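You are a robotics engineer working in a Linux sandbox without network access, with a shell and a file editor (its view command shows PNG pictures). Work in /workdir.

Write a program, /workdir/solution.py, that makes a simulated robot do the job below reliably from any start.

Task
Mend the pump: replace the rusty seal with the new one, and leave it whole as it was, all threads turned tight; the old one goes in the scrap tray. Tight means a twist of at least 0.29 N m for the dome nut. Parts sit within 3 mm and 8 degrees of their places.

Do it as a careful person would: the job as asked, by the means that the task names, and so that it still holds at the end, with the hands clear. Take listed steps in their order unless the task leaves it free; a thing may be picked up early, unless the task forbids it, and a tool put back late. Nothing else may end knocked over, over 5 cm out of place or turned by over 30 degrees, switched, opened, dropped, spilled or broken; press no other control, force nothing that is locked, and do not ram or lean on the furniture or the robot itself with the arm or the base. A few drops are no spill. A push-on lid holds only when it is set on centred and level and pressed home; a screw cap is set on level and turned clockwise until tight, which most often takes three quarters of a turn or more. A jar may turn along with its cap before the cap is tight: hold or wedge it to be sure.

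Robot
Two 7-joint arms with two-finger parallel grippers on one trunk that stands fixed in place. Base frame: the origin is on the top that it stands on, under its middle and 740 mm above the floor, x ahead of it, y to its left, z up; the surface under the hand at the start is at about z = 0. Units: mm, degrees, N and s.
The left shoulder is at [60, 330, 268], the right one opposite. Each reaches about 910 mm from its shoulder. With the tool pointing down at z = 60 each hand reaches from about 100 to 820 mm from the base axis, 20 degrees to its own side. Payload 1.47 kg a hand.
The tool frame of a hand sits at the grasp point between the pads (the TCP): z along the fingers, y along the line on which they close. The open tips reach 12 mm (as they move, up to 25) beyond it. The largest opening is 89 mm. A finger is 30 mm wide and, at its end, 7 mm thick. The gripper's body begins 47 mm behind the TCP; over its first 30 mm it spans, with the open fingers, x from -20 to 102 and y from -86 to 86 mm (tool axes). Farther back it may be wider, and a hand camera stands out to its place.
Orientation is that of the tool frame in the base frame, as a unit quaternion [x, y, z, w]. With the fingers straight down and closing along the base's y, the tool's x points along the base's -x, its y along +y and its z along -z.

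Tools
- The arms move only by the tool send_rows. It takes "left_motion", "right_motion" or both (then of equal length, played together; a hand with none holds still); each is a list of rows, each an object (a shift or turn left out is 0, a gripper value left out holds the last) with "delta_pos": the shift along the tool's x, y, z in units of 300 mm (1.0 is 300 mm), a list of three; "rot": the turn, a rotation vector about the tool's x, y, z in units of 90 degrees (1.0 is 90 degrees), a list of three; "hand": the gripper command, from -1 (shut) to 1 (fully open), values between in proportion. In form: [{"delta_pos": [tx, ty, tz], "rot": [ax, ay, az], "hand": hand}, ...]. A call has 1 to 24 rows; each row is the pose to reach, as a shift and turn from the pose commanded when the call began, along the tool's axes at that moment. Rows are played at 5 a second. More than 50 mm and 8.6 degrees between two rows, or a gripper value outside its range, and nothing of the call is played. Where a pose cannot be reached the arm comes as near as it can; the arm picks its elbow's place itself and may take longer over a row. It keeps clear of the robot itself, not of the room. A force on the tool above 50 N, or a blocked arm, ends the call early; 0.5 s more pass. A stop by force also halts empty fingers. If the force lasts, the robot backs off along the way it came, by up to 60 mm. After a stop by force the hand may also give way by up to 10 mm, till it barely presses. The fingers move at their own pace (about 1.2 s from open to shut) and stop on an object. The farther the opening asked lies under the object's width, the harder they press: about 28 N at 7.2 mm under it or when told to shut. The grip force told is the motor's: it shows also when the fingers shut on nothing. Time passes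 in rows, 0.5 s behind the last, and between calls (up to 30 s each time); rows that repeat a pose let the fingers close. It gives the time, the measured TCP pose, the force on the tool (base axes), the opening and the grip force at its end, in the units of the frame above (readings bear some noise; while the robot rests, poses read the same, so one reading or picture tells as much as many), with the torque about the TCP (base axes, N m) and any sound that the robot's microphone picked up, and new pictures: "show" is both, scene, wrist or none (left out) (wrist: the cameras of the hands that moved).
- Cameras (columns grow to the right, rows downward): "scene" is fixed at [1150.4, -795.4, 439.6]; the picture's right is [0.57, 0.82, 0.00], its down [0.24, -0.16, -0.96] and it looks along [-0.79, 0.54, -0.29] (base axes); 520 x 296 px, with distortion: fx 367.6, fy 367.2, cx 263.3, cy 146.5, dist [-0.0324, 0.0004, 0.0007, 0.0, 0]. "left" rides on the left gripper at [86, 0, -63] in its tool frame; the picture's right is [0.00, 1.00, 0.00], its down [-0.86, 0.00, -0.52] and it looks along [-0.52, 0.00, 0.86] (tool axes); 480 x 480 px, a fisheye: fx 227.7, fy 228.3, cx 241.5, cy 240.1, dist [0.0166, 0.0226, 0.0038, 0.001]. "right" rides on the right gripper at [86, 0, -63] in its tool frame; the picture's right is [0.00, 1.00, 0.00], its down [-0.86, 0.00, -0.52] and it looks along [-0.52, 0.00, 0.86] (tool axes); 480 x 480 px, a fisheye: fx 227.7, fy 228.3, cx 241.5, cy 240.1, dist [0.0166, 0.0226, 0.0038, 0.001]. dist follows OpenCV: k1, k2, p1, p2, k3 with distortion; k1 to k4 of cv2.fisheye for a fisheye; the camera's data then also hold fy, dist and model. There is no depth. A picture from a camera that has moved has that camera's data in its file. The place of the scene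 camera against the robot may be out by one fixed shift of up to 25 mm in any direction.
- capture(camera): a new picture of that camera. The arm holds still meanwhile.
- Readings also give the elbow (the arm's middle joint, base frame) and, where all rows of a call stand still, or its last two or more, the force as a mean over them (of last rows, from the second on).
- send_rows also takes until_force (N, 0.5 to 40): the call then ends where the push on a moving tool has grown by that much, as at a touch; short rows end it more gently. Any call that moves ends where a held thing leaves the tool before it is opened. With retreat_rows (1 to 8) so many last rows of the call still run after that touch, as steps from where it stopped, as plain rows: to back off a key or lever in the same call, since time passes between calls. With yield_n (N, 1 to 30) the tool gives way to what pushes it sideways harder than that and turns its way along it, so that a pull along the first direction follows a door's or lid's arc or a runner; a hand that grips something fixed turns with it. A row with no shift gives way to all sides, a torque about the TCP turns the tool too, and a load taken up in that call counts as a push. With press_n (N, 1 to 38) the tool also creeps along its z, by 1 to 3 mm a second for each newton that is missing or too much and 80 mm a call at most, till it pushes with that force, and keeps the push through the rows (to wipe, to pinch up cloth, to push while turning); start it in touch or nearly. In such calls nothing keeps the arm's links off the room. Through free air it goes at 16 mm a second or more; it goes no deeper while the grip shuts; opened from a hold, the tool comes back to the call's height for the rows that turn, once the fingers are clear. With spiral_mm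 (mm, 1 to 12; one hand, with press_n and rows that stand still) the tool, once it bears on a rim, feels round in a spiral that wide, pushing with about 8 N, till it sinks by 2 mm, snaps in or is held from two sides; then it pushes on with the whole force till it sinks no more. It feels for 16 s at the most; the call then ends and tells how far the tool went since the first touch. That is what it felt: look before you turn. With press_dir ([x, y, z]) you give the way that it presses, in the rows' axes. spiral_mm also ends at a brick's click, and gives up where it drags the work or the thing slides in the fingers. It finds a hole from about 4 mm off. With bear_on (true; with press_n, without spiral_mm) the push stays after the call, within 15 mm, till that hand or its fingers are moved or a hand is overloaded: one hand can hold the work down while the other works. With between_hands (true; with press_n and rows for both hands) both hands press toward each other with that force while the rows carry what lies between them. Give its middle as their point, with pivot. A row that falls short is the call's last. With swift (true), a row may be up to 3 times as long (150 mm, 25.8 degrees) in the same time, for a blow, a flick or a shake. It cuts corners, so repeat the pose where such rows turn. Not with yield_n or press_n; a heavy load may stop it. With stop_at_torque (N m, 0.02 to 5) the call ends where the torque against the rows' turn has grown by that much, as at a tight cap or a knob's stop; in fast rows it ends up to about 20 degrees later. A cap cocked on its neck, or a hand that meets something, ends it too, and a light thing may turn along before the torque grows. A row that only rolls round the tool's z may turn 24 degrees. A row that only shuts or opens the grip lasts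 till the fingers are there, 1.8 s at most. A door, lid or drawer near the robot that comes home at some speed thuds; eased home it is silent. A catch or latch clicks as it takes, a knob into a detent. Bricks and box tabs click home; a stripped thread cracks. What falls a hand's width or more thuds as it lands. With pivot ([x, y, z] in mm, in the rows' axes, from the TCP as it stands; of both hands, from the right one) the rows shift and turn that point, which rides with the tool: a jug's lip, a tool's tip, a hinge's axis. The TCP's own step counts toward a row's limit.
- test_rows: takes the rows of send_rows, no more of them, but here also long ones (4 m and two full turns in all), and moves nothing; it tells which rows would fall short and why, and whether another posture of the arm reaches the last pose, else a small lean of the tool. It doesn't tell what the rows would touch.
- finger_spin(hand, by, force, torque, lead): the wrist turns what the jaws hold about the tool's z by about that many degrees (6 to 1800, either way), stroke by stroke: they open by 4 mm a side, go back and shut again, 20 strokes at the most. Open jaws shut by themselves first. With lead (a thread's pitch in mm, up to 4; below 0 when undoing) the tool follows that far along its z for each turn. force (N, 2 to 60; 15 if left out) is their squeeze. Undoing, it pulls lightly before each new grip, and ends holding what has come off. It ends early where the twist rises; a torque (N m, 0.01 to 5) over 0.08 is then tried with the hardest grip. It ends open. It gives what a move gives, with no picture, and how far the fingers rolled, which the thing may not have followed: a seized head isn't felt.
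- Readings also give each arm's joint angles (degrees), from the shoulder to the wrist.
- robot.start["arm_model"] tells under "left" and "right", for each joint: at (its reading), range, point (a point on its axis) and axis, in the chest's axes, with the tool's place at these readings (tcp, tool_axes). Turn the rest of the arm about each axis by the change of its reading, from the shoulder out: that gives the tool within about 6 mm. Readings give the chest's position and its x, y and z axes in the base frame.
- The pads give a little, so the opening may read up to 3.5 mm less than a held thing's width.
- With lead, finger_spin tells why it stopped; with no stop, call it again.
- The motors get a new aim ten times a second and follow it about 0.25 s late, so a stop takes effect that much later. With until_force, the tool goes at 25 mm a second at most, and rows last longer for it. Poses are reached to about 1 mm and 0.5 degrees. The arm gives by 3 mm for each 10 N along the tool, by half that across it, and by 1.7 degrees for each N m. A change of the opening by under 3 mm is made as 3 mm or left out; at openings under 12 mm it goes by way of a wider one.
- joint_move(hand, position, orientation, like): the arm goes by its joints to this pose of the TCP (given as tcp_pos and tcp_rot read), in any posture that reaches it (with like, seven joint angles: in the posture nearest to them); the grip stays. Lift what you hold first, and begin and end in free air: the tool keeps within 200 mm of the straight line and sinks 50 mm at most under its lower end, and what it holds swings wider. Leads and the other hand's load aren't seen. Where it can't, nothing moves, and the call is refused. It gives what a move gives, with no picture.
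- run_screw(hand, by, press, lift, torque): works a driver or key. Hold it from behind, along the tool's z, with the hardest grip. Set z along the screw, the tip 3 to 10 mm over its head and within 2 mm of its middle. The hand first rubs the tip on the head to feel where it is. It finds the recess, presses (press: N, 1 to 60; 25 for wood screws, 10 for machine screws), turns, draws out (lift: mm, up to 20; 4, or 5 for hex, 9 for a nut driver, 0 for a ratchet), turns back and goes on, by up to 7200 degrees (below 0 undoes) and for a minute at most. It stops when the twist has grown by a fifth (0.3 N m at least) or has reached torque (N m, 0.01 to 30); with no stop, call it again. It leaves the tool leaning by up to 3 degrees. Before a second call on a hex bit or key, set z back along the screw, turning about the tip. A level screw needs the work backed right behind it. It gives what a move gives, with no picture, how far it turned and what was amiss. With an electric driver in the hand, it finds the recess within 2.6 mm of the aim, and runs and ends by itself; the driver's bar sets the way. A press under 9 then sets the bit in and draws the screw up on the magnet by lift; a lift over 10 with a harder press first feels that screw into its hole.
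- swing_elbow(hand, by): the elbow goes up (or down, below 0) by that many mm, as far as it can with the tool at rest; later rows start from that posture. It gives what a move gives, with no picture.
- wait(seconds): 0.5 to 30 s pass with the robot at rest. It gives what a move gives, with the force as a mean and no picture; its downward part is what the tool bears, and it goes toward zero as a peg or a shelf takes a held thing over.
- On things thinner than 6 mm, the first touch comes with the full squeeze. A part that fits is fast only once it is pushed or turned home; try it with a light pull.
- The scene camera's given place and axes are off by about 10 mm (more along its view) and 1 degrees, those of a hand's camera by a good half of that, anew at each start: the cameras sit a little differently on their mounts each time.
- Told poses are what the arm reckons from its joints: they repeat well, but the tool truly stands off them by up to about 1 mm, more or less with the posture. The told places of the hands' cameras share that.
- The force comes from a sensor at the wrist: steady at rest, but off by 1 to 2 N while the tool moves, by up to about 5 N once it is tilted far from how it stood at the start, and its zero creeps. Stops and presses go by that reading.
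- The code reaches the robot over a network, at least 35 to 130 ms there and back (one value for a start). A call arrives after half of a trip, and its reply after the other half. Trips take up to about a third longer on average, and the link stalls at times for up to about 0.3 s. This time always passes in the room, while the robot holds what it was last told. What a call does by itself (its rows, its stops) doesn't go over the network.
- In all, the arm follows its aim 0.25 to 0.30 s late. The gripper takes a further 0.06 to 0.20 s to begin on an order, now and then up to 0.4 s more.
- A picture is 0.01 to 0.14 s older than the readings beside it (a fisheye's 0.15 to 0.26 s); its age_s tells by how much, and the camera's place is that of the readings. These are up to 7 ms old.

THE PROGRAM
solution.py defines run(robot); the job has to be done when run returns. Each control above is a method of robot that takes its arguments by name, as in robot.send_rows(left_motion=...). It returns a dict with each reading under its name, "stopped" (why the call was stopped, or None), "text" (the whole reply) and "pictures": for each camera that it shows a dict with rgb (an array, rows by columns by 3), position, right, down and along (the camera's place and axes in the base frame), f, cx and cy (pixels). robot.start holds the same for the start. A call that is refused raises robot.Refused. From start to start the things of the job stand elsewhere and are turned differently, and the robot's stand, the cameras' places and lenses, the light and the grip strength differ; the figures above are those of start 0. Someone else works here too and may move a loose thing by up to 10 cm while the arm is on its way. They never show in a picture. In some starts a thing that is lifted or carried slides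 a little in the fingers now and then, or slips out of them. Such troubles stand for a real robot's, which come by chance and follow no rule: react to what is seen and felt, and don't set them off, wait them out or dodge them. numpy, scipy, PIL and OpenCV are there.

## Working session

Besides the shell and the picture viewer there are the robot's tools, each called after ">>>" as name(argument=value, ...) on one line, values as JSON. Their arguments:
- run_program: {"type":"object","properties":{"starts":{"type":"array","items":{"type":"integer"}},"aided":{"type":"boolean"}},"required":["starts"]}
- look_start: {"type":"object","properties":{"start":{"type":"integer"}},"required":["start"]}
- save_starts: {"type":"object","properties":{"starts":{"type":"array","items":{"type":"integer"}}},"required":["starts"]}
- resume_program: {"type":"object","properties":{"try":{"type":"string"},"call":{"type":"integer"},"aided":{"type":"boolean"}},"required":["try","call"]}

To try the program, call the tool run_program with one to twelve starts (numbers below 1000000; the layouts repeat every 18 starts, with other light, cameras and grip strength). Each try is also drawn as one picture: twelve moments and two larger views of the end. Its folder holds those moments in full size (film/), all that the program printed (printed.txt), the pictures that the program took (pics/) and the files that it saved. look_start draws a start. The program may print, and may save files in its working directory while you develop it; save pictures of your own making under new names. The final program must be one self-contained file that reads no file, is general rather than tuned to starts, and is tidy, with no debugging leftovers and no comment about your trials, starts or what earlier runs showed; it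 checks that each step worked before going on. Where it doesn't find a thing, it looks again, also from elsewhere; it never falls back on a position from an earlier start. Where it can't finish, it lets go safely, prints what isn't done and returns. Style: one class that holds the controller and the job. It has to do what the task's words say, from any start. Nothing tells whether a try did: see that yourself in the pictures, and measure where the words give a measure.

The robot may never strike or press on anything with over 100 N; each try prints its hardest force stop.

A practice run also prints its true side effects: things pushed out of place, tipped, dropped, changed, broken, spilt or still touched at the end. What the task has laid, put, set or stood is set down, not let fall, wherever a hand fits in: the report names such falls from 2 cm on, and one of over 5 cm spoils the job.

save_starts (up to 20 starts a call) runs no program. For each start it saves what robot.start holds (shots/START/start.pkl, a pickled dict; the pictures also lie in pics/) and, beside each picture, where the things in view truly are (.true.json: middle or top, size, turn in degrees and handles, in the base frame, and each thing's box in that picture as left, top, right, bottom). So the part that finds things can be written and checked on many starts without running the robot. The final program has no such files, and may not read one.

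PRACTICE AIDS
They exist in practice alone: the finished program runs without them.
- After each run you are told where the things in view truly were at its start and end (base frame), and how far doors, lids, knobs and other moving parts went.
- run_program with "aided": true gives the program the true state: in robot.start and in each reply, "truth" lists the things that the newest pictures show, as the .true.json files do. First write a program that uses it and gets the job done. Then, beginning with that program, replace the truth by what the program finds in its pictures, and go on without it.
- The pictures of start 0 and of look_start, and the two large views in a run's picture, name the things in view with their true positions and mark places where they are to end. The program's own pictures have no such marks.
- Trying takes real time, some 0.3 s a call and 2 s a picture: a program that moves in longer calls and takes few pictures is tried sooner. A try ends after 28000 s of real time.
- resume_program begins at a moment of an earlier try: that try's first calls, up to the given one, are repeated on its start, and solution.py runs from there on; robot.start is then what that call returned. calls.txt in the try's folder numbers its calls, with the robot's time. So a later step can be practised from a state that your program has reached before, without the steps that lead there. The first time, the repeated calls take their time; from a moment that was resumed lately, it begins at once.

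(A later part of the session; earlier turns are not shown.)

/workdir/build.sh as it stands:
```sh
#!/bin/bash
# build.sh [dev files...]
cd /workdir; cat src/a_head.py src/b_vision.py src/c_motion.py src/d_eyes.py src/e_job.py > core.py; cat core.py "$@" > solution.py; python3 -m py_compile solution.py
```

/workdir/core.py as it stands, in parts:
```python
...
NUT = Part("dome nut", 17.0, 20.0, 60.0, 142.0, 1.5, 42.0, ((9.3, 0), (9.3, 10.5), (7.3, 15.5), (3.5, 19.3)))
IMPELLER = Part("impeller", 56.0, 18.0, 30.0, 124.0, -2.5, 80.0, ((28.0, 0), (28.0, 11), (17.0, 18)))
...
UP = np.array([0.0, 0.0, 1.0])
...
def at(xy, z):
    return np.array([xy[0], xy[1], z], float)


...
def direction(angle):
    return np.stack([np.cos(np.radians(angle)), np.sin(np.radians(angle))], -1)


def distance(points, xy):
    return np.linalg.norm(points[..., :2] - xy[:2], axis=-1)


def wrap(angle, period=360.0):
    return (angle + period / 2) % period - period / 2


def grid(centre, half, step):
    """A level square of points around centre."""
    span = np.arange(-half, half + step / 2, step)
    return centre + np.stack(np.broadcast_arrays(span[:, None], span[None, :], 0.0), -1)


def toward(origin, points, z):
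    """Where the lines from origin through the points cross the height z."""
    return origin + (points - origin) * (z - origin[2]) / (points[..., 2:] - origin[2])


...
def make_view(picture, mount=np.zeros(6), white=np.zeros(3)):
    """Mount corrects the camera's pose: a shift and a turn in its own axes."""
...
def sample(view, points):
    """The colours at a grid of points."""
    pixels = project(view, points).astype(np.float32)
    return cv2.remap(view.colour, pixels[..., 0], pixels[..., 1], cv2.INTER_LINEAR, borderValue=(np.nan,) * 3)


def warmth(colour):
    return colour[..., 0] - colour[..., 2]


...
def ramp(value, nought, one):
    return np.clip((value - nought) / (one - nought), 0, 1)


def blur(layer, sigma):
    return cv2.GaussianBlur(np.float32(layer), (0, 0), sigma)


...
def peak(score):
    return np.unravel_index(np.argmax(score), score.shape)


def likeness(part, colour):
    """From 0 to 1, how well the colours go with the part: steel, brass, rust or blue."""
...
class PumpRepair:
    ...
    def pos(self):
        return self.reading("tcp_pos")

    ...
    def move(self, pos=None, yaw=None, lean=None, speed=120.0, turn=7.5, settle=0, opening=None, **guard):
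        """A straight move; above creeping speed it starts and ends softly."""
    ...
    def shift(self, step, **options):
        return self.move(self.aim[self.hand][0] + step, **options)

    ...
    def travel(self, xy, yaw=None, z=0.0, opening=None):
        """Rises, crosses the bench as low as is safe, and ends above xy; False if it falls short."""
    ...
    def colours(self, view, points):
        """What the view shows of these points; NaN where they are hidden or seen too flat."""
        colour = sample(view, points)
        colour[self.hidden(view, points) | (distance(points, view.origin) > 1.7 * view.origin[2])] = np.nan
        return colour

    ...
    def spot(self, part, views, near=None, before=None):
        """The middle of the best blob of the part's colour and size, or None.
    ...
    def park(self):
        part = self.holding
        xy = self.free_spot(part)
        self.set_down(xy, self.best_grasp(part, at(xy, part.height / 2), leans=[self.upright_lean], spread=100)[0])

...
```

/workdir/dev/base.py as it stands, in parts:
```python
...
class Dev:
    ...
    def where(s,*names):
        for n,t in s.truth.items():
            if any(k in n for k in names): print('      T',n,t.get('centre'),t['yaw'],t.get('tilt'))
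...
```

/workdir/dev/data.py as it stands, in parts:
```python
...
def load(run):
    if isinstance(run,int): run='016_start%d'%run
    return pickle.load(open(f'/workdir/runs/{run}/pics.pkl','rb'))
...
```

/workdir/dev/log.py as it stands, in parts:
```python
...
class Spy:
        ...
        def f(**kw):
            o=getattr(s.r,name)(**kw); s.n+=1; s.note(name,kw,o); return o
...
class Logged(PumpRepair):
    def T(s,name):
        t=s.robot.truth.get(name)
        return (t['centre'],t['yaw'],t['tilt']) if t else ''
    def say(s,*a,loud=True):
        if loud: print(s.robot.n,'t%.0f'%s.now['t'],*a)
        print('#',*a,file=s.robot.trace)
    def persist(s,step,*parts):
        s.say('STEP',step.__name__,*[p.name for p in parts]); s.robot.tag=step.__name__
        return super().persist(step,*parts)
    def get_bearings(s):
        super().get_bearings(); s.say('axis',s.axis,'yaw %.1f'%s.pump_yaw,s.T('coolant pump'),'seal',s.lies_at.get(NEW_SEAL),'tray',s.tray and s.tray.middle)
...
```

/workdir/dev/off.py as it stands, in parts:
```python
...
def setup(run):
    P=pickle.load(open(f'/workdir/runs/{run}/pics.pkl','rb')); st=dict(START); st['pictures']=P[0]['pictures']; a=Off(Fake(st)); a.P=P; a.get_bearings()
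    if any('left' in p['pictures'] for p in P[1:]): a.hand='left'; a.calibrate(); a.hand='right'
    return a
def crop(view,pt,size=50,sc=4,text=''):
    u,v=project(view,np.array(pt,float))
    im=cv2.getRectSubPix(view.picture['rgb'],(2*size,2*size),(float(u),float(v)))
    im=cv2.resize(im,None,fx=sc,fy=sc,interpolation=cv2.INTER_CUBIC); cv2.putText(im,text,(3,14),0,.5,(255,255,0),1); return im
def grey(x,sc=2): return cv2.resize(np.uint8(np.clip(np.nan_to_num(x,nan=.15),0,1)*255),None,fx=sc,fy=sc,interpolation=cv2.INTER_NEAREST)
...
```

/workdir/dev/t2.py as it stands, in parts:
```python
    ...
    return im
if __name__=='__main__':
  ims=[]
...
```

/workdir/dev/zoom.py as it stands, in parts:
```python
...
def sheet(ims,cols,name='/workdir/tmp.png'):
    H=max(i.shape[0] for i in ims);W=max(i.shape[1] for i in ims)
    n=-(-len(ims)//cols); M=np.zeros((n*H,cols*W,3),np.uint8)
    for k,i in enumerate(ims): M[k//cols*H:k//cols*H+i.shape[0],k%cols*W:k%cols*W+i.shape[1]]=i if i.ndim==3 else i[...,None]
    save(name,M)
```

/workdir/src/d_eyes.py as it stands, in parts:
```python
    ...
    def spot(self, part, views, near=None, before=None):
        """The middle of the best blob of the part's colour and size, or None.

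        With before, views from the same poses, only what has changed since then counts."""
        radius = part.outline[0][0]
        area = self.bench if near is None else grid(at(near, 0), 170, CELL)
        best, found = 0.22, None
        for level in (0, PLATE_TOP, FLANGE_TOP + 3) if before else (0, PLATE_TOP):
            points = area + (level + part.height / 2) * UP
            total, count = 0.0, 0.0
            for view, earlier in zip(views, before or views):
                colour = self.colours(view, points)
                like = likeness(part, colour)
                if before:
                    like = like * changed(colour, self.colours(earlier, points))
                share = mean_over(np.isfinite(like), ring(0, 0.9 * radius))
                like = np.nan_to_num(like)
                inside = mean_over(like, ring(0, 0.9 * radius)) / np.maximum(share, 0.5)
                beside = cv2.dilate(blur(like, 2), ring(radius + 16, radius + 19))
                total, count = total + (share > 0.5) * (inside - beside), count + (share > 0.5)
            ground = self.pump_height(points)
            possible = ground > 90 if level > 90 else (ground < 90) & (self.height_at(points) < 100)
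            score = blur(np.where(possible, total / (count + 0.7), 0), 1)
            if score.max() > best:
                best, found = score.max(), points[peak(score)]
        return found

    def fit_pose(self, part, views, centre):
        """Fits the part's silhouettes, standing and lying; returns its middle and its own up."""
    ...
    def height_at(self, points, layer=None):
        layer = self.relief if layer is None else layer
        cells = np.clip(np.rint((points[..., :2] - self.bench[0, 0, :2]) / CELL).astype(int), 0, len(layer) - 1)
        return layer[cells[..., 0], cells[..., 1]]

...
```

View /workdir/tmp.png

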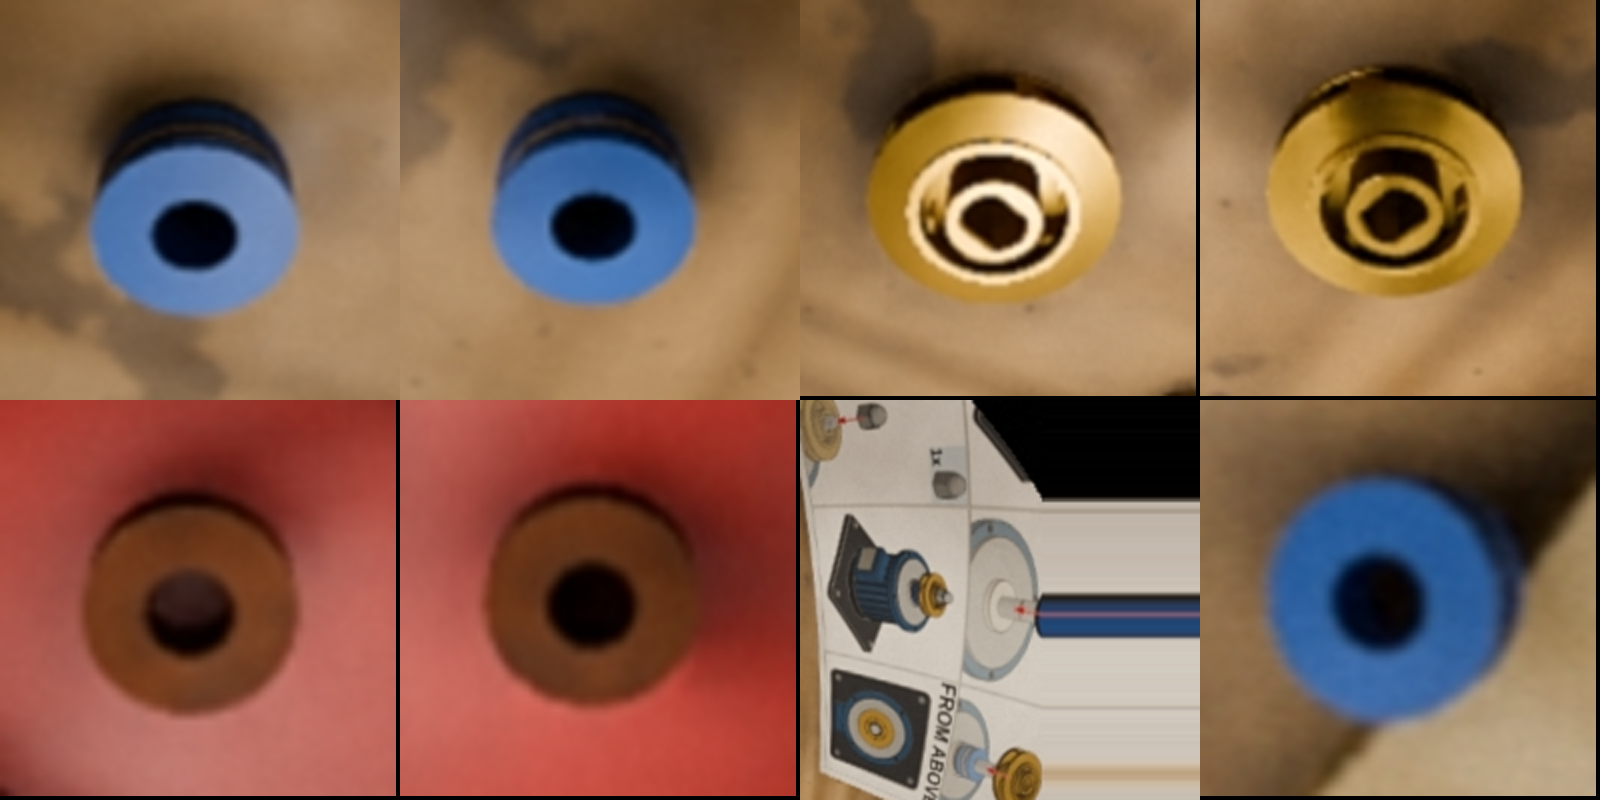

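```bash
cd /workdir && python3 - <<'EOF'
import re
p='src/d_eyes.py'; s=open(p).read()
s=s.replace("""            possible = ground > 90 if level > 90 else (ground < 90) & (self.height_at(points) < 100)
            score = blur(np.where(possible, total / (count + 0.7), 0), 1)
""","""            possible = ground > 90 if level > 90 else (ground < 90) & (self.height_at(points) < 100)
            if part is NUT and not before:
                possible &= ground == 0
            score = blur(np.where(possible, total / (count + 0.7), 0), 1)
            if near is not None:
                score *= ramp(distance(points, near), 300, 30)
""")
open(p,'w').write(s)
EOF
cat > dev/scen.py <<'EOF'


class Restored(Logged):
    def restore(s,run):
        P=pickle.load(open(f'/workdir/runs/{run}/pics.pkl','rb'))
        keep=s.robot.start; st=dict(keep); st['pictures']=P[0]['pictures']; s.robot.start=st
        V=lambda ps:[make_view(p['pictures']['right'],*s.camera.get('right',())) for p in ps]
        s.hand='right'; s.look_round_pump=lambda:V(P[1:5]); s.look_over_bench=lambda:V(P[5:7])
        s.get_bearings(); del s.look_round_pump,s.look_over_bench; s.robot.start=keep
        s.robot.pics=P[:7]
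    def drop(s,part,xy,z=0.,yaw=None,lean=0.):
        s.travel(xy,yaw,z)
        if lean: s.move(lean=lean)
        s.say('DROP',part.name,s.pos); s.shift(0.,opening=part.width+10,settle=3); s.holding=None; s.lies_at[part]=s.pos[:2]
        s.robot.wait(seconds=2)
EOF
cat > dev/s1.py <<'EOF'
class Scenario(Restored):
    def main(s):
        s.restore('018_start0'); s.lies_at[NUT]=np.array([338.,6.]); s.axis=np.array([389.6,-247.3])
        for xy,z,lean in (((330,-30),90,25),((360,-130),150,0),((375,-200),200,0),((330,-30),60,40),((385,-225),200,0)):
            if not s.persist(s.take,NUT): return
            s.drop(NUT,np.array(xy,float),z,lean=lean)
        s.persist(s.take,NUT); s.park()
EOF
./build.sh dev/log.py dev/scen.py dev/s1.py; sed -n 78,86p runs/018_start0/calls.txt | cut -c1-200
```

```text
78 302.0 s send_rows
79 304.9 s send_rows
80 305.9 s send_rows
81 306.9 s send_rows
82 308.3 s send_rows
83 309.5 s send_rows
84 310.9 s send_rows
85 311.9 s send_rows
86 312.9 s send_rows
```

>>> resume_program(try="018_start0", call=83, aided=true)

```text
start 0: the program ran to its end; ended at 1341 s after 596 calls; force stops 0; side effects: none; picture: runs/019_start0/film.png
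truly, at the start (base frame, mm): new seal middle [390.0, -75.0, 9.0], turned -23.0 degrees; impeller middle [389.0, -247.0, 133.0], turned 135.0 degrees; dome nut middle [389.0, -247.0, 152.0], turned 135.0 degrees; rusty seal middle [389.0, -247.0, 115.0], turned 135.0 degrees; scrap tray top [537.0, -481.0, 4.0], turned 135.0 degrees; leaflet middle [340.0, -646.0, 133.0], turned 136.0 degrees; spares board middle [198.0, -85.0, 6.0], turned 135.0 degrees; coolant pump middle [389.0, -247.0, 76.0], turned 135.0 degrees
truly, at the end (base frame, mm): new seal middle [390.0, -75.0, 9.0], turned -23.0 degrees; impeller middle [389.0, -247.0, 133.0], turned 135.0 degrees; dome nut middle [368.0, 13.0, 9.0], turned -179.0 degrees; rusty seal middle [389.0, -247.0, 115.0], turned 135.0 degrees; scrap tray top [537.0, -481.0, 4.0], turned 135.0 degrees; spares board middle [195.0, -84.0, 6.0], turned 136.0 degrees; coolant pump middle [389.0, -247.0, 76.0], turned 135.0 degrees
  9.2   3. ] [0.5 0.9 0. ] ([324.0, 5.0, 10.0], 88.0, 0)
404 t1012 reach dome nut [322.9  13.5   3. ] 240 0.0
Setback: the fingers came down on something at the dome nut
417 t1035 locate dome nut right [323.7   6.5   8. ] [0. 0. 1.] ([324.0, 5.0, 10.0], 88.0, 0)
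441 t1068 DROP dome nut [329.6 -30.8  96.9]
443 t1070 STEP take dome nut
457 t1095 locate dome nut right [301.  -17.8   5.7] [1.  0.3 0. ] ([301.0, -18.0, 9.0], 111.0, 90)
457 t1095 reach dome nut [301.  -17.8   5.7] 232 -8.0
465 t1108 w 22.2 [302.7 -16.1  28.2]
465 t1108 set_down dome nut [338.   6.] 180 -8.0
   ! 466 stopped in row 7 (right hand): the held thing left the tool; the commanded pose is now the measured one
Setback: stopped in row 7 (right hand): the held thing left the tool; the commanded pose is now the measured one
475 t1125 locate dome nut right [299.  -20.5   6. ] [0.3 1.  0. ] ([301.0, -22.0, 9.0], 165.0, 90)
475 t1125 reach dome nut [299.  -20.5   6. ] 232 -15.0
485 t1139 w 21.8 [302.1 -16.6  29.2]
485 t1139 set_down dome nut [338.   6.] 180 -15.0
   ! 488 stopped in row 11 (right hand): the held thing left the tool; the commanded pose is now the measured one
Setback: stopped in row 11 (right hand): the held thing left the tool; the commanded pose is now the measured one
495 t1155 locate dome nut right [367.9  16.3  11.7] [0. 0. 1.] ([367.0, 13.0, 9.0], -179.0, 90)
Setback: the jaws shut to 23 mm, not on the dome nut
511 t1182 locate dome nut right [367.1  17.8   8.6] [-0.7  0.7  0. ] ([368.0, 13.0, 9.0], -180.0, 90)
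511 t1182 reach dome nut [363.6  21.3   8.6] 315 0.0
Setback: the jaws shut to 24 mm, not on the dome nut
531 t1218 locate dome nut right [366.9  17.4   8.6] [-0.7  0.7  0. ] ([368.0, 13.0, 9.0], -180.0, 90)
531 t1218 reach dome nut [363.3  21.    8.6] 315 0.0
Setback: the jaws shut to 24 mm, not on the dome nut
548 t1252 locate dome nut right [367.   17.3   8.9] [-0.7  0.7  0. ] ([367.0, 12.0, 9.0], -180.0, 90)
548 t1252 reach dome nut [363.5  20.9   8.9] 315 0.0
Setback: the jaws shut to 24 mm, not on the dome nut
568 t1289 locate dome nut right [366.9  17.8   8.8] [-0.7  0.7  0. ] ([368.0, 13.0, 9.0], -180.0, 90)
568 t1289 reach dome nut [363.3  21.4   8.8] 315 0.0
Setback: the jaws shut to 24 mm, not on the dome nut
585 t1323 locate dome nut right [366.9  18.    8.5] [-0.7  0.7  0. ] ([368.0, 13.0, 9.0], -179.0, 90)
585 t1323 reach dome nut [363.4  21.5   8.5] 315 0.0
Setback: the jaws shut to 24 mm, not on the dome nut
elbow min -326 t 1341.4 calls 596 cpu 26
```

```bash
cd /workdir && cat runs/019_start0/printed.txt | cut -c1-160 | head -80
```

```text
0 t310 axis [ 389.7 -246.8] yaw 45.0 ([389.0, -247.0, 76.0], 135.0, 0) seal [390. -72.] tray [ 534. -475.]
0 t310 STEP take dome nut
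6 t323 locate dome nut right [333.7   3.4   3.4] [ 0.5 -0.9  0. ] ([337.0, 5.0, 10.0], 1.0, 0)
6 t323 reach dome nut [336.2  -1.    3.4] 120 0.0
Setback: the fingers came down on something at the dome nut
25 t356 locate dome nut right [333.3  81.3   8.5] [0. 0. 1.] ([334.0, 80.0, 10.0], -6.0, 0)
52 t391 DROP dome nut [329.9 -29.9  97.1]
54 t393 STEP take dome nut
68 t418 locate dome nut right [414.3   5.4   7.3] [0. 0. 1.] ([416.0, 5.0, 10.0], 26.0, 0)
92 t453 DROP dome nut [ 360.1 -130.6  169.6]
   ! 93 heard: thud
94 t455 STEP take dome nut
125 t516 locate dome nut right [ 360. -154.   10.] None ([357.0, -155.0, 9.0], -68.0, 94)
125 t516 reach dome nut [ 360. -154.   10.] 310 -15.0
137 t537 w 22.6 [ 356.9 -149.5   33.6]
137 t537 set_down dome nut [338.   6.] 180 -15.0
156 t571 locate dome nut right [329.9  26.9   3.4] [ 0.5 -0.9  0. ] ([332.0, 29.0, 9.0], -167.0, 111)
156 t571 reach dome nut [332.4  22.6   3.4] 120 0.0
Setback: the fingers came down on something at the dome nut
169 t593 locate dome nut right [331.1  26.4   4.6] [ 0.7 -0.7  0. ] ([332.0, 29.0, 9.0], -167.0, 111)
169 t593 reach dome nut [334.7  22.8   4.6] 135 0.0
176 t608 w 21.8 [334.8  23.3  26.7]
176 t608 set_down dome nut [338.   6.] 180 64.0
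193 t637 locate dome nut right [328.    8.   10.9] [ 0.5 -0.9  0. ] ([329.0, 9.0, 10.0], -111.0, 180)
193 t637 reach dome nut [330.5   3.7  10.9] 120 0.0
202 t654 w 16.8 [330.3   3.6  26.8]
202 t654 set_down dome nut [338.   6.] 180 64.0
219 t684 locate dome nut right [321.1  10.1   5.6] [ 0.5 -0.9  0. ] ([324.0, 10.0, 9.0], -102.0, 90)
219 t684 reach dome nut [323.6   5.8   5.6] 120 0.0
Setback: the jaws shut to 24 mm, not on the dome nut
236 t712 locate dome nut right [321.   10.2   6.1] [ 0.7 -0.7  0. ] ([323.0, 10.0, 9.0], -102.0, 90)
236 t712 reach dome nut [324.6   6.7   6.1] 135 0.0
246 t729 w 22.2 [323.9   6.8  26.9]
246 t729 set_down dome nut [338.   6.] 180 64.0
263 t758 locate dome nut right [320.1   1.2   2.9] [0.5 0.9 0. ] ([324.0, -3.0, 10.0], -155.0, 0)
263 t758 reach dome nut [322.6   5.6   2.9] 240 0.0
Setback: the fingers came down on something at the dome nut
276 t781 locate dome nut right [323.6  -1.3   8.1] [0. 0. 1.] ([324.0, -3.0, 10.0], -155.0, 0)
294 t811 DROP dome nut [ 375.5 -200.3  199. ]
296 t813 STEP take dome nut
326 t870 locate dome nut right [313.  -49.4   5.9] [ 0.9 -0.5  0. ] ([313.0, -50.0, 9.0], -141.0, 90)
326 t870 reach dome nut [313.  -49.4   5.9] 228 -25.0
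336 t887 w 19.5 [319.4 -42.4  31.5]
336 t887 set_down dome nut [338.   6.] 330 -25.0
355 t926 locate dome nut right [334.8   6.6   5.1] [0.5 0.9 0. ] ([337.0, 4.0, 9.0], -30.0, 90)
355 t926 reach dome nut [337.3  11.    5.1] 240 0.0
362 t937 w 19.5 [337.1  11.1  26.8]
362 t937 set_down dome nut [338.   6.] 180 64.0
   ! 364 stopped in row 6 (right hand): the held thing left the tool; the commanded pose is now the measured one
Setback: stopped in row 6 (right hand): the held thing left the tool; the commanded pose is now the measured one
377 t964 locate dome nut right [359.  -14.8   6.5] [-0.3  1.   0. ] ([360.0, -16.0, 9.0], -179.0, 90)
377 t964 reach dome nut [357.7 -10.    6.5] 285 0.0
387 t981 w 19.5 [357.5 -10.7  27.7]
387 t981 set_down dome nut [338.   6.] 180 64.0
404 t1012 locate dome nut right [320.4   9.2   3. ] [0.5 0.9 0. ] ([324.0, 5.0, 10.0], 88.0, 0)
404 t1012 reach dome nut [322.9  13.5   3. ] 240 0.0
Setback: the fingers came down on something at the dome nut
417 t1035 locate dome nut right [323.7   6.5   8. ] [0. 0. 1.] ([324.0, 5.0, 10.0], 88.0, 0)
441 t1068 DROP dome nut [329.6 -30.8  96.9]
443 t1070 STEP take dome nut
457 t1095 locate dome nut right [301.  -17.8   5.7] [1.  0.3 0. ] ([301.0, -18.0, 9.0], 111.0, 90)
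457 t1095 reach dome nut [301.  -17.8   5.7] 232 -8.0
465 t1108 w 22.2 [302.7 -16.1  28.2]
465 t1108 set_down dome nut [338.   6.] 180 -8.0
   ! 466 stopped in row 7 (right hand): the held thing left the tool; the commanded pose is now the measured one
Setback: stopped in row 7 (right hand): the held thing left the tool; the commanded pose is now the measured one
475 t1125 locate dome nut right [299.  -20.5   6. ] [0.3 1.  0. ] ([301.0, -22.0, 9.0], 165.0, 90)
475 t1125 reach dome nut [299.  -20.5   6. ] 232 -15.0
485 t1139 w 21.8 [302.1 -16.6  29.2]
485 t1139 set_down dome nut [338.   6.] 180 -15.0
   ! 488 stopped in row 11 (right hand): the held thing left the tool; the commanded pose is now the measured one
Setback: stopped in row 11 (right hand): the held thing left the tool; the commanded pose is now the measured one
495 t1155 locate dome nut right [367.9  16.3  11.7] [0. 0. 1.] ([367.0, 13.0, 9.0], -179.0, 90)
Setback: the jaws shut to 23 mm, not on the dome nut
511 t1182 locate dome nut right [367.1  17.8   8.6] [-0.7  0.7  0. ] ([368.0, 13.0, 9.0], -180.0, 90)
511 t1182 reach dome nut [363.6  21.3   8.6] 315 0.0
Setback: the jaws shut to 24 mm, not on the dome nut
531 t1218 locate dome nut right [366.9  17.4   8.6] [-0.7  0.7  0. ] ([368.0, 13.0, 9.0], -180.0, 90)
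531 t1218 reach dome nut [363.3  21.    8.6] 315 0.0
Setback: the jaws shut to 24 mm, not on the dome nut
```

```bash
cd /workdir && python3 - <<'EOF'
from dev.off import *
a=setup('019_start0'); ims=[]
for i,p in enumerate(a.P):
    t=T(p).get('dome nut')
    if i>6 and t and p['now']['right_tcp_pos'][2]<215 and len(ims)<48:
        ims.append(crop(a.V([i])[0],t['centre'],33,3,f"{i} y{t['yaw']:.0f} t{t['tilt']} z{t['centre'][2]:.0f}"))
sheet(ims,8)
EOF
```

```text
(no output)
```

View /workdir/tmp.png

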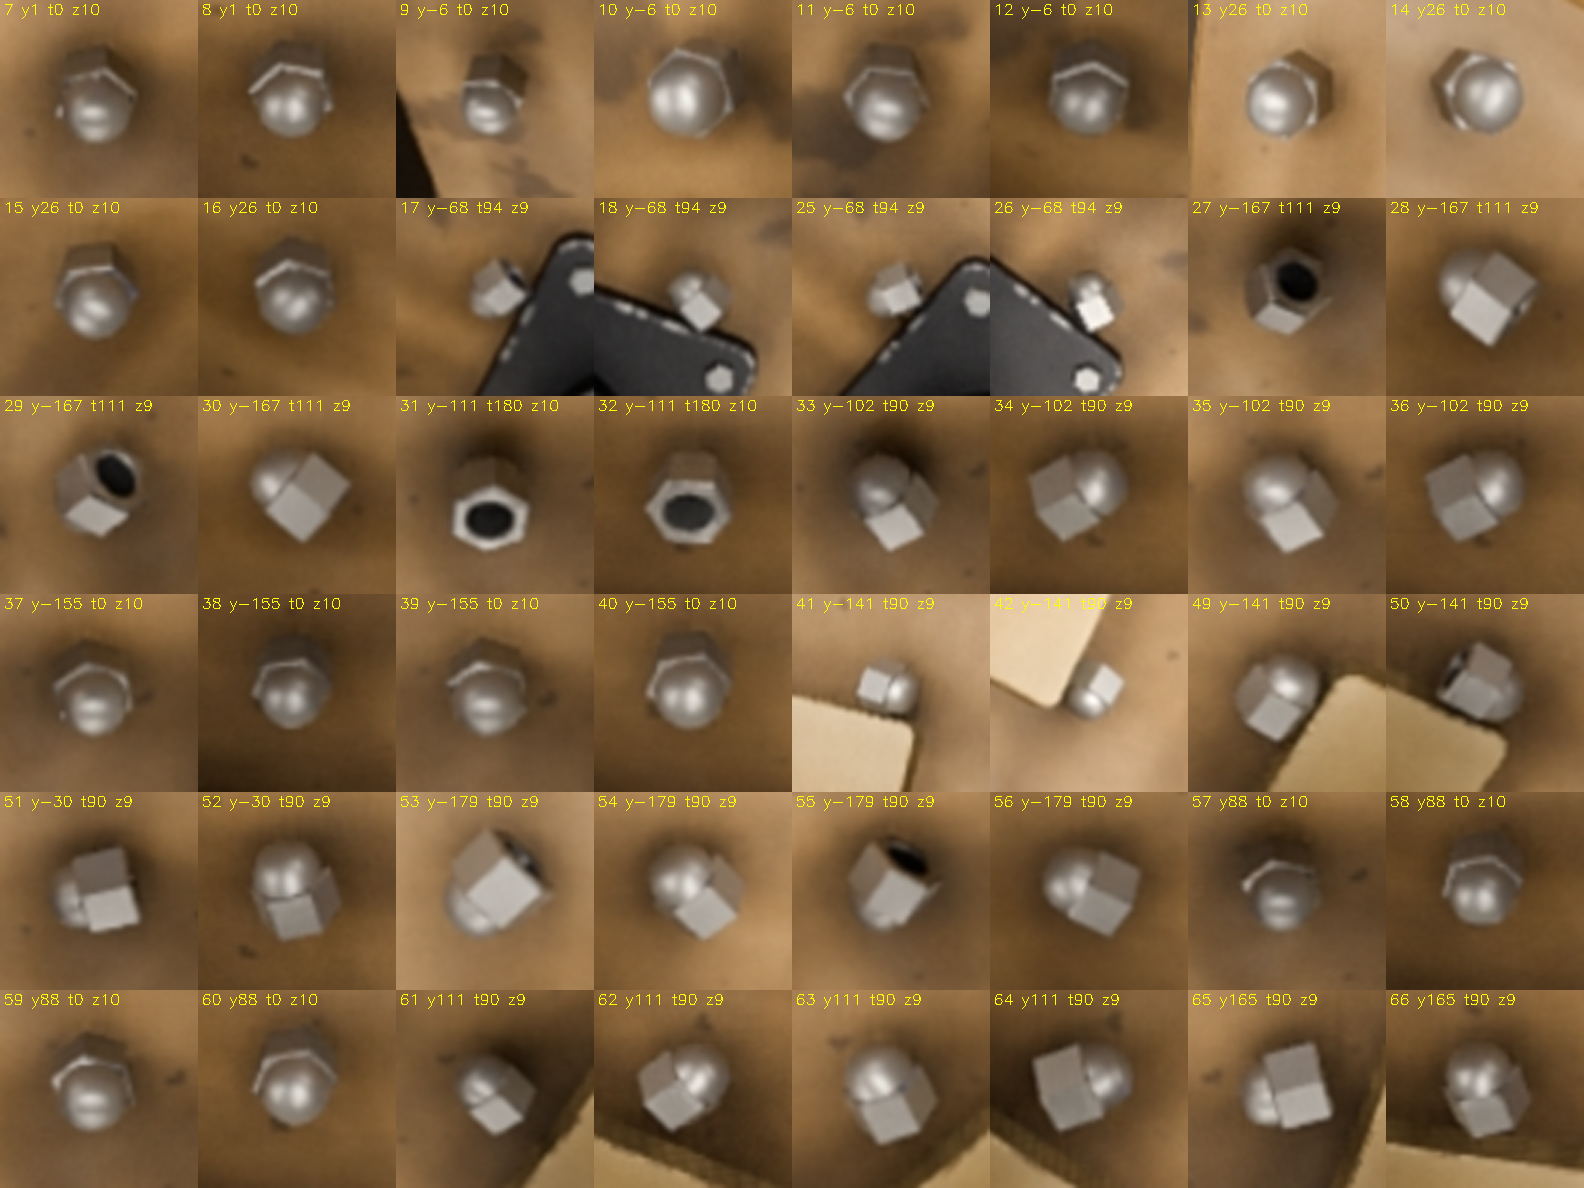

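```bash
cd /workdir && cat > dev/nutdata.py <<'EOF'
from dev.off import *
def pairs(runs,name):
    out=[]
    for r in runs:
        a=setup(r); P=a.P; i=7
        while i<len(P)-1:
            p,q=P[i],P[i+1]; t,u=T(p).get(name),T(q).get(name)
            h=list(p['pictures'])[0]
            if p['tag']=='locate '+name and q['tag']==p['tag'] and t and u and t['centre']==u['centre'] and p['now'][h+'_tcp_pos'][2]<215:
                d=[np.linalg.norm(np.array(x['now'][h+'_tcp_pos'][:2])-t['centre'][:2]) for x in(p,q)]
                if max(d)<32: out.append((r,i,a,a.V([i,i+1]),t))
                i+=2
            else: i+=1
    return out
EOF
python3 - <<'EOF'
from dev.nutdata import *
D=pairs(['019_start0','018_start2','018_start7'],'dome nut'); print(len(D))
ims=[]
for r,i,a,V,t in D[:4]+D[4:8]+D[-2:]:
    c=np.array(t['centre'])
    for v in V:
        col=sample(v,grid(c,24.5,.25)); wood=v.colour[warmth(v.colour)>.35]; ref=np.median(wood[:,1]); wbg=np.median(warmth(col))
        ims+= [rgb(col,1),grey(1-warmth(col),1),grey((col[...,1]-ref+1.5)/2.5,1),grey((col[...,2]-np.median(col[...,2])+.3)/1.8,1)]
        print(i,t['tilt'],'ref %.2f wood warm %.2f local warm %.2f local light %.2f'%(ref,np.median(warmth(wood)),wbg,np.median(col[...,1])-ref),'plate',np.round(np.nanmedian(a.colours(v,grid(at(a.axis+70*direction(100),10),3,1)).reshape(-1,3),0)-ref,2).tolist())
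sheet(ims,8)
EOF
```

```text
28
7 0 ref 5.02 wood warm 0.51 local warm 0.65 local light -0.49 plate [nan, nan, nan]
7 0 ref 4.81 wood warm 0.62 local warm 0.80 local light -0.46 plate [nan, nan, nan]
11 0 ref 4.87 wood warm 0.56 local warm 0.65 local light -0.38 plate [nan, nan, nan]
11 0 ref 4.35 wood warm 0.72 local warm 0.80 local light 0.06 plate [nan, nan, nan]
15 0 ref 4.90 wood warm 0.56 local warm 0.76 local light -0.40 plate [-1.0, -1.0199999809265137, -1.0099999904632568]
15 0 ref 4.49 wood warm 0.73 local warm 0.87 local light -0.09 plate [nan, nan, nan]
17 94 ref 4.98 wood warm 0.54 local warm 0.70 local light -0.48 plate [-1.2100000381469727, -1.2100000381469727, -1.1699999570846558]
17 94 ref 4.85 wood warm 0.60 local warm 0.58 local light -0.30 plate [-0.8299999833106995, -0.8399999737739563, -0.8100000023841858]
25 94 ref 4.98 wood warm 0.54 local warm 0.62 local light -0.36 plate [-1.0199999809265137, -1.0199999809265137, -1.0]
25 94 ref 4.97 wood warm 0.59 local warm 0.47 local light -0.18 plate [-0.5199999809265137, -0.5199999809265137, -0.5099999904632568]
27 111 ref 4.96 wood warm 0.52 local warm 0.61 local light -0.42 plate [nan, nan, nan]
27 111 ref 4.81 wood warm 0.62 local warm 0.80 local light -0.41 plate [nan, nan, nan]
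29 111 ref 4.90 wood warm 0.53 local warm 0.67 local light -0.40 plate [nan, nan, nan]
29 111 ref 4.76 wood warm 0.63 local warm 0.82 local light -0.38 plate [nan, nan, nan]
31 180 ref 4.93 wood warm 0.52 local warm 0.66 local light -0.53 plate [nan, nan, nan]
31 180 ref 4.85 wood warm 0.62 local warm 0.83 local light -0.53 plate [nan, nan, nan]
27 0 ref 4.66 wood warm 0.55 local warm 0.67 local light -0.57 plate [-0.75, -0.7300000190734863, -0.6700000166893005]
27 0 ref 4.56 wood warm 0.63 local warm 0.73 local light -0.41 plate [nan, nan, nan]
17 0 ref 4.80 wood warm 0.53 local warm 0.74 local light -0.41 plate [-0.6700000166893005, -0.6800000071525574, -0.6700000166893005]
17 0 ref 4.79 wood warm 0.59 local warm 0.81 local light -0.34 plate [nan, nan, nan]<stdin>:9: RuntimeWarning: All-NaN slice encountered
```

View /workdir/tmp.png

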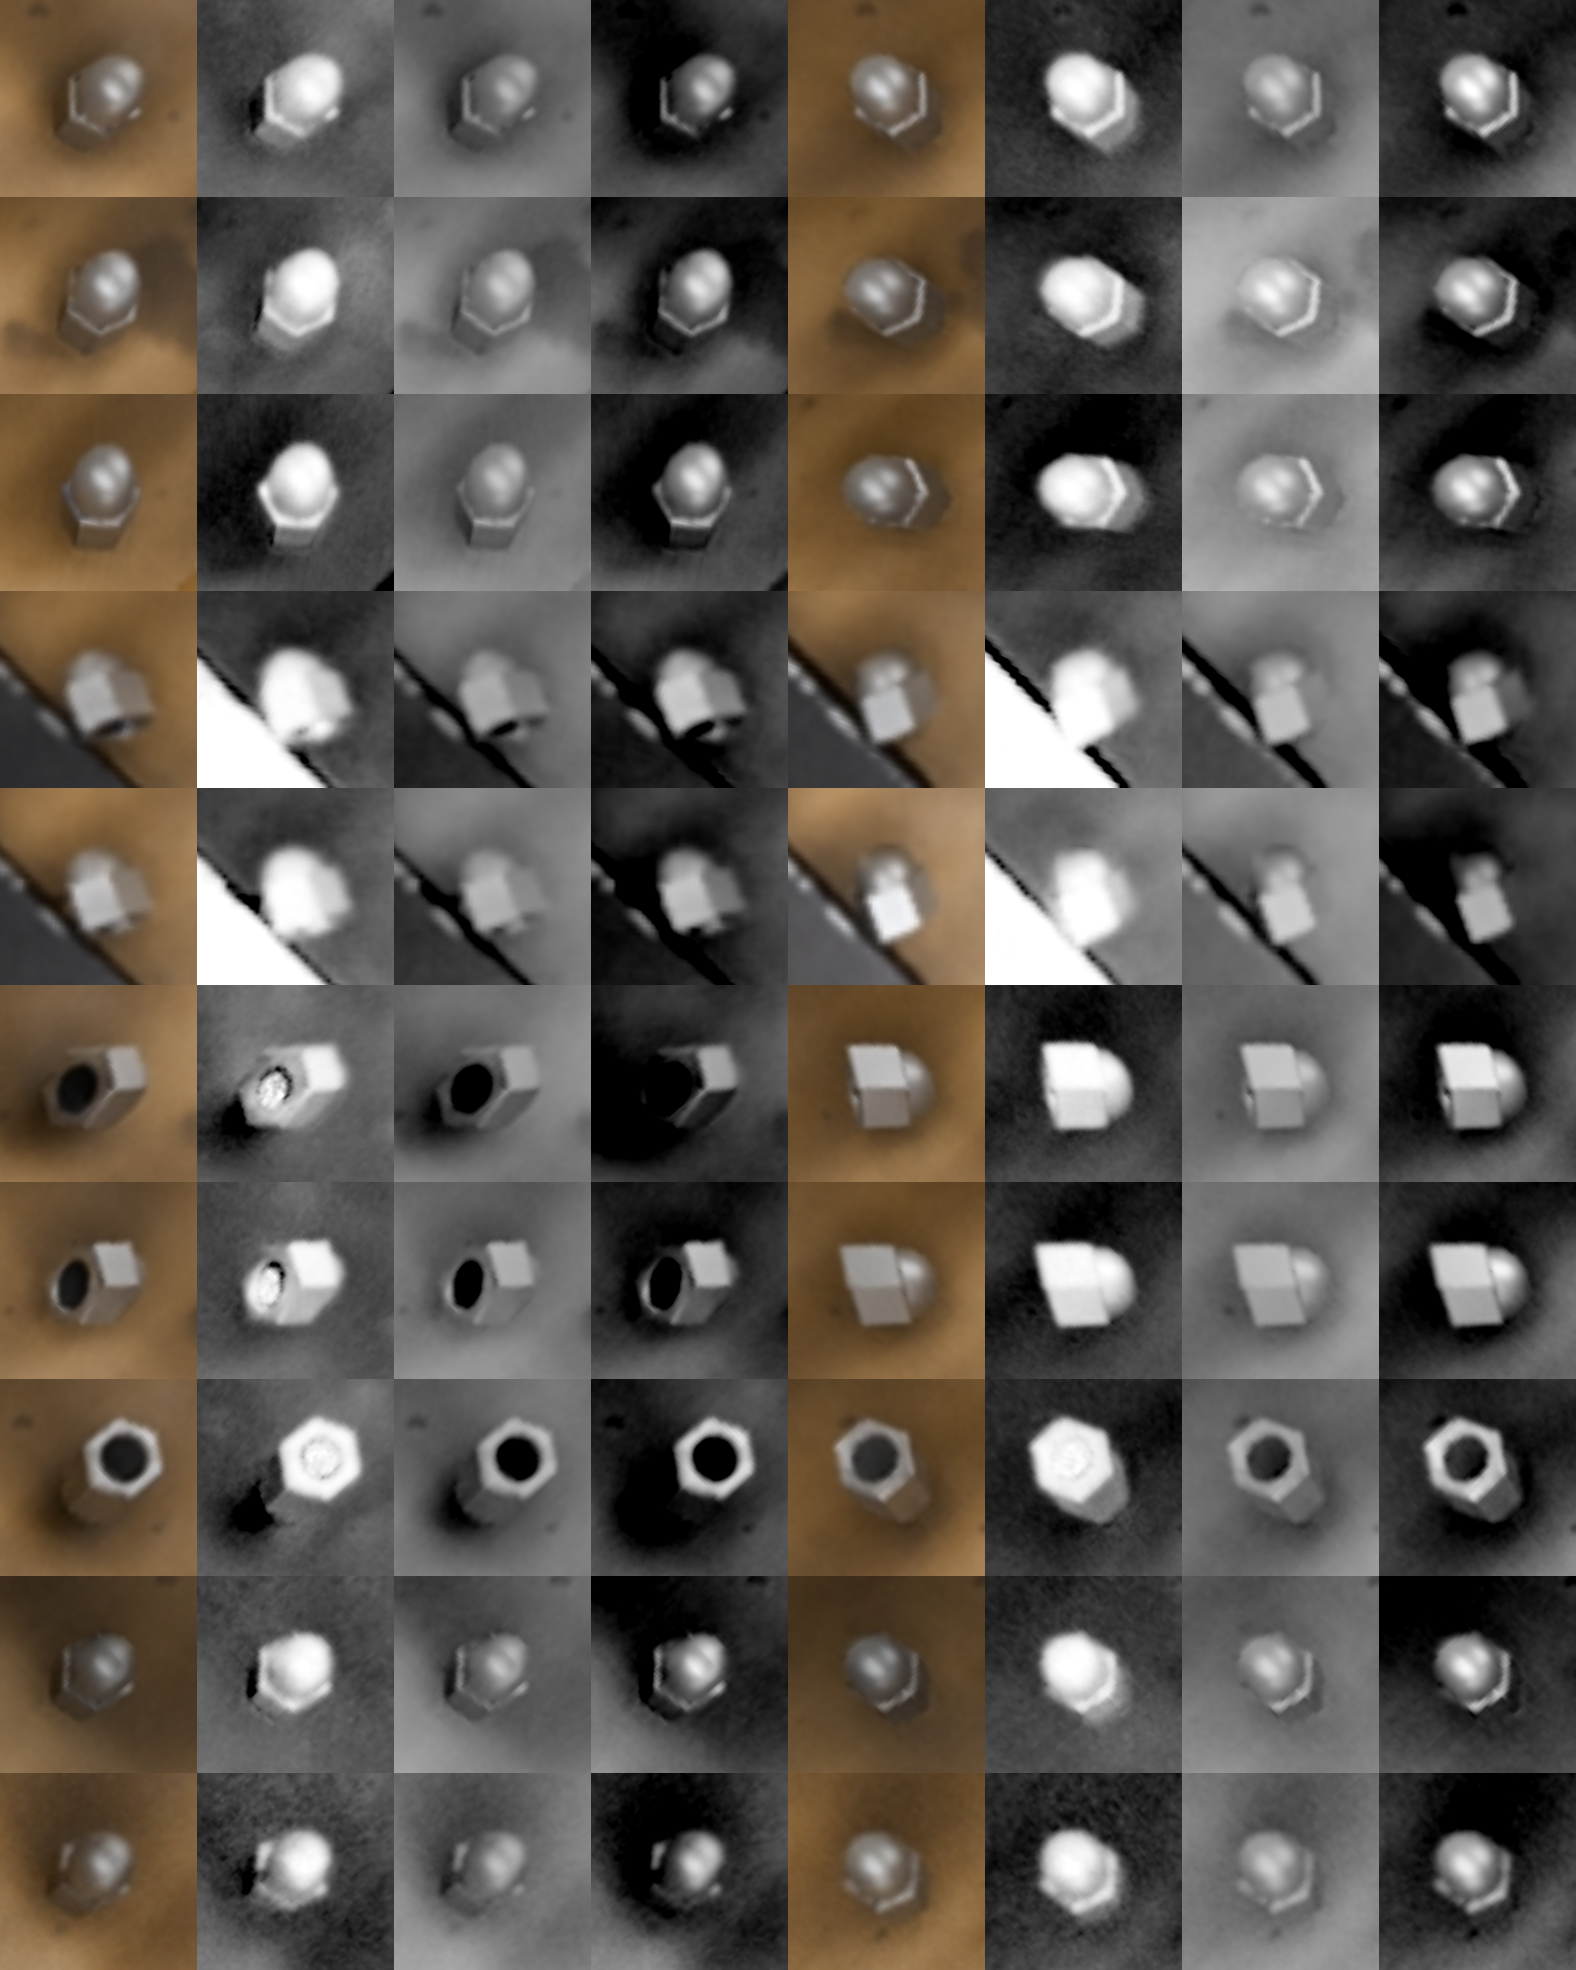

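```bash
cd /workdir && cat > dev/fit2.py <<'EOF'
from dev.nutdata import *
FINE=0.5
OUT={'dome nut':((0,0),(5,0),(8.5,0),(8.5,11),(8,11),(7.8,14),(6,17.6),(3.2,19.5),(0,20)),
     'impeller':((0,0),(4,0),(28,0),(28,11),(17,18),(0,18)),
     'new seal':((0,0),(6.5,0),(16.5,0),(16.5,18),(6.5,18),(0,18))}
OUT['rusty seal']=OUT['new seal']
def facets(part):
    angles=np.arange(0,361,15.)
    polygon=1/np.cos(np.radians(wrap(angles,part.facet)))
    rings=np.array([np.c_[r*(polygon[:,None] if 2*r==part.width else 1)*direction(angles),np.full(len(angles),z-part.height/2)] for r,z in OUT[part.name]])
    quads=np.stack([rings[:-1,:-1],rings[:-1,1:],rings[1:,1:],rings[1:,:-1]],2)
    bore=np.zeros(quads.shape[:2],bool); bore[0]=True
    if part.name.endswith('seal'): bore[-1]=True
    return quads.reshape(-1,4,3),bore.ravel()
PAR=dict(s0=.35,p1=1.,p2=2.,b0=-.1,bore=-.8,hp=4.,sm=1.,w=.5)
def render(part,centre,axes,origin,half):
    quads,bore=facets(part); quads=centre+quads@axes.T
    n=np.cross(quads[:,2]-quads[:,0],quads[:,3]-quads[:,1]); n/=np.linalg.norm(n,axis=1)[:,None]
    sight=origin-quads.mean(1)
    cells=np.int32(16*(toward(origin,quads,centre[2])-centre+half)[...,1::-1]/FINE)
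    N=int(2*half/FINE)+1; im=np.zeros((N,N,2),np.float32); u=n[:,2].clip(0,1)
    for k in np.argsort(-np.linalg.norm(sight,axis=1)):
        if n[k]@sight[k]>0:
            cv2.fillConvexPoly(im,cells[k],(1 if bore[k] or part is not NUT else PAR['s0']+(1-PAR['s0'])*u[k]**PAR['p1'],PAR['bore'] if bore[k] else u[k]**PAR['p2']+PAR['b0']),shift=4)
    return im
def band(x): return blur(x,PAR['sm'])-blur(x,PAR['hp'])
def fit(a,part,views,centre,dbg=False):
    half=part.width//2+14; points=grid(centre,half+30,FINE)
    places=np.array([grid(centre+dz*UP,12,FINE) for dz in range(-6,18)])
    seen=[]
    for v in views:
        c=a.colours(v,points)
        x=np.dstack([-warmth(c).clip(0,None) if part is NUT else likeness(part,c),PAR['w']*c[...,2]*(part is not IMPELLER)])
        x=np.where(np.isfinite(x),x,np.nanmedian(x,(0,1)))
        cells=np.rint((toward(v.origin,places,centre[2])-points[0,0])/FINE).astype(int).clip(0,len(points)-1)
        seen.append((v.origin,band(x),cells))
    fits=[]
    for tilt in((0,90,110,180) if part is NUT else (0,30,90)):
        for yaw in range(0,360 if 0<tilt<180 else int(part.facet),10):
            axes=Rotation.from_euler('ZY',[yaw,tilt],degrees=True).as_matrix(); score=0
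            for origin,x,cells in seen:
                m=band(render(part,centre,axes,origin,half))
                s=sum(cv2.filter2D(x[...,k],-1,m[...,k]/np.linalg.norm(m[...,k])) for k in(0,1))
                score=score+s[cells[...,0],cells[...,1]]
            fits.append((score.max(),places[peak(score)],tilt,yaw))
    fits.sort(key=lambda f:-f[0]); return fits
def report(D,part,quiet=False):
    mar=[]
    for r,i,a,V,t in D:
        c=np.array(t['centre']); c0=a.spot(part,V,near=c[:2])
        if c0 is None or distance(c0,c)>15: 
            if not quiet: print('   spot',c0)
            c0=at(c+[3,-2,0],part.height/2)
        t0=time.time(); F=fit(a,part,V,c0); b=F[0]
        cls=lambda tilt:0 if tilt<45 else 2 if tilt>150 else 1
        alt=next(f for f in F if cls(f[2])!=cls(b[2]) or (cls(b[2])==1 and abs(wrap(f[3]-b[3],360 if part is NUT else 180))>35))
        mar.append((b[0]-alt[0])/b[0]*(1 if cls(b[2])==cls(t['tilt']) else -1))
        if not quiet: print(r[:3],i,'true',t['tilt'],t['yaw'],'fit',b[2],b[3],b[1]-c,'score %.1f'%b[0],'alt',alt[2],alt[3],'margin %.2f'%mar[-1],'%.1fs'%(time.time()-t0))
    return np.array(mar)
if __name__=='__main__':
    report(pairs(['019_start0','018_start0','018_start2','018_start7'],'dome nut'),NUT)
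EOF
python3 -m dev.fit2
```

```text
019 7 true 0 1.0 fit 0 30 [-0.5  1.   0. ] score 9.4 alt 110 80 margin 0.42 0.7s
019 11 true 0 -6.0 fit 0 30 [0.5 1.  0. ] score 9.9 alt 110 30 margin 0.42 0.7s
019 15 true 0 26.0 fit 0 0 [-0.5  0.5 -1. ] score 11.3 alt 90 30 margin 0.39 0.7s
   spot None
019 17 true 94 -68.0 fit 90 200 [-0.5  0.5 -2. ] score 10.0 alt 90 0 margin 0.34 0.7s
   spot None
019 25 true 94 -68.0 fit 90 200 [ 0.   0.5 -2. ] score 7.9 alt 90 0 margin 0.18 0.7s
019 27 true 111 -167.0 fit 110 100 [ 1.   2.5 -1. ] score 12.6 alt 90 0 margin 0.32 0.7s
019 29 true 111 -167.0 fit 110 100 [ 0.5  2.5 -1. ] score 13.4 alt 110 0 margin 0.27 0.7s
019 31 true 180 -111.0 fit 180 40 [ 8.5 -6.  10. ] score 8.5 alt 90 180 margin 0.11 0.7s
019 33 true 90 -102.0 fit 90 350 [ 1.5  1.5 -1. ] score 10.3 alt 110 170 margin 0.43 0.7s
019 35 true 90 -102.0 fit 90 350 [ 1.  1. -1.] score 10.6 alt 110 80 margin 0.47 0.7s
019 37 true 0 -155.0 fit 0 0 [0.  1.5 0. ] score 9.9 alt 110 0 margin 0.38 0.7s
019 39 true 0 -155.0 fit 0 50 [0.5 1.5 0. ] score 9.1 alt 110 0 margin 0.37 0.7s
019 49 true 90 -141.0 fit 90 310 [ 1.   0.5 -2. ] score 14.1 alt 90 150 margin 0.26 0.7s
019 51 true 90 -30.0 fit 90 60 [ 0.5  2.5 -2. ] score 11.7 alt 90 330 margin 0.46 0.7s
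019 55 true 90 -179.0 fit 90 90 [ 0.   1.5 -3. ] score 12.8 alt 110 350 margin 0.43 0.7s
019 57 true 0 88.0 fit 0 0 [ 0.  1. -1.] score 9.6 alt 110 0 margin 0.40 0.6s
019 59 true 0 88.0 fit 0 0 [0.5 1.5 0. ] score 9.6 alt 110 0 margin 0.39 0.6s
019 61 true 90 111.0 fit 90 20 [ 1.  2. -1.] score 12.1 alt 110 110 margin 0.39 0.6s
019 63 true 90 111.0 fit 90 20 [ 0.5  1.5 -2. ] score 12.6 alt 110 120 margin 0.45 0.6s
019 65 true 90 165.0 fit 90 80 [-1.5  1.5 -3. ] score 12.5 alt 90 350 margin 0.40 0.6s
019 67 true 90 -179.0 fit 90 270 [ 0.5  0.5 -2. ] score 9.3 alt 90 110 margin 0.38 0.6s
019 69 true 90 -180.0 fit 90 270 [-0.5  0.5 -2. ] score 10.4 alt 90 110 margin 0.37 0.7s
019 71 true 90 -180.0 fit 90 270 [-0.5  0.5 -2. ] score 10.8 alt 90 110 margin 0.39 0.6s
019 73 true 90 -180.0 fit 90 270 [ 0.5  1.  -2. ] score 10.9 alt 90 110 margin 0.41 0.6s
019 75 true 90 -180.0 fit 90 270 [ 0.   0.5 -2. ] score 10.4 alt 90 110 margin 0.37 0.7s
019 77 true 90 -179.0 fit 90 270 [-0.5  0.5 -2. ] score 10.6 alt 90 110 margin 0.38 0.7s
018 21 true 0 1.0 fit 0 30 [0. 1. 0.] score 9.4 alt 90 10 margin 0.41 0.6s
018 31 true 0 1.0 fit 0 30 [0. 1. 0.] score 9.9 alt 90 10 margin 0.44 0.7s
018 33 true 0 -6.0 fit 0 20 [1. 1. 0.] score 9.0 alt 90 350 margin 0.40 0.6s
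018 35 true 0 -6.0 fit 0 30 [0.5 1.  0. ] score 8.6 alt 110 90 margin 0.34 0.7s
018 27 true 0 -2.0 fit 0 30 [-0.5 -0.5  0. ] score 9.1 alt 110 20 margin 0.37 0.7s
018 17 true 0 -6.0 fit 0 30 [ 0. -1.  0.] score 8.5 alt 90 340 margin 0.35 0.7s
```

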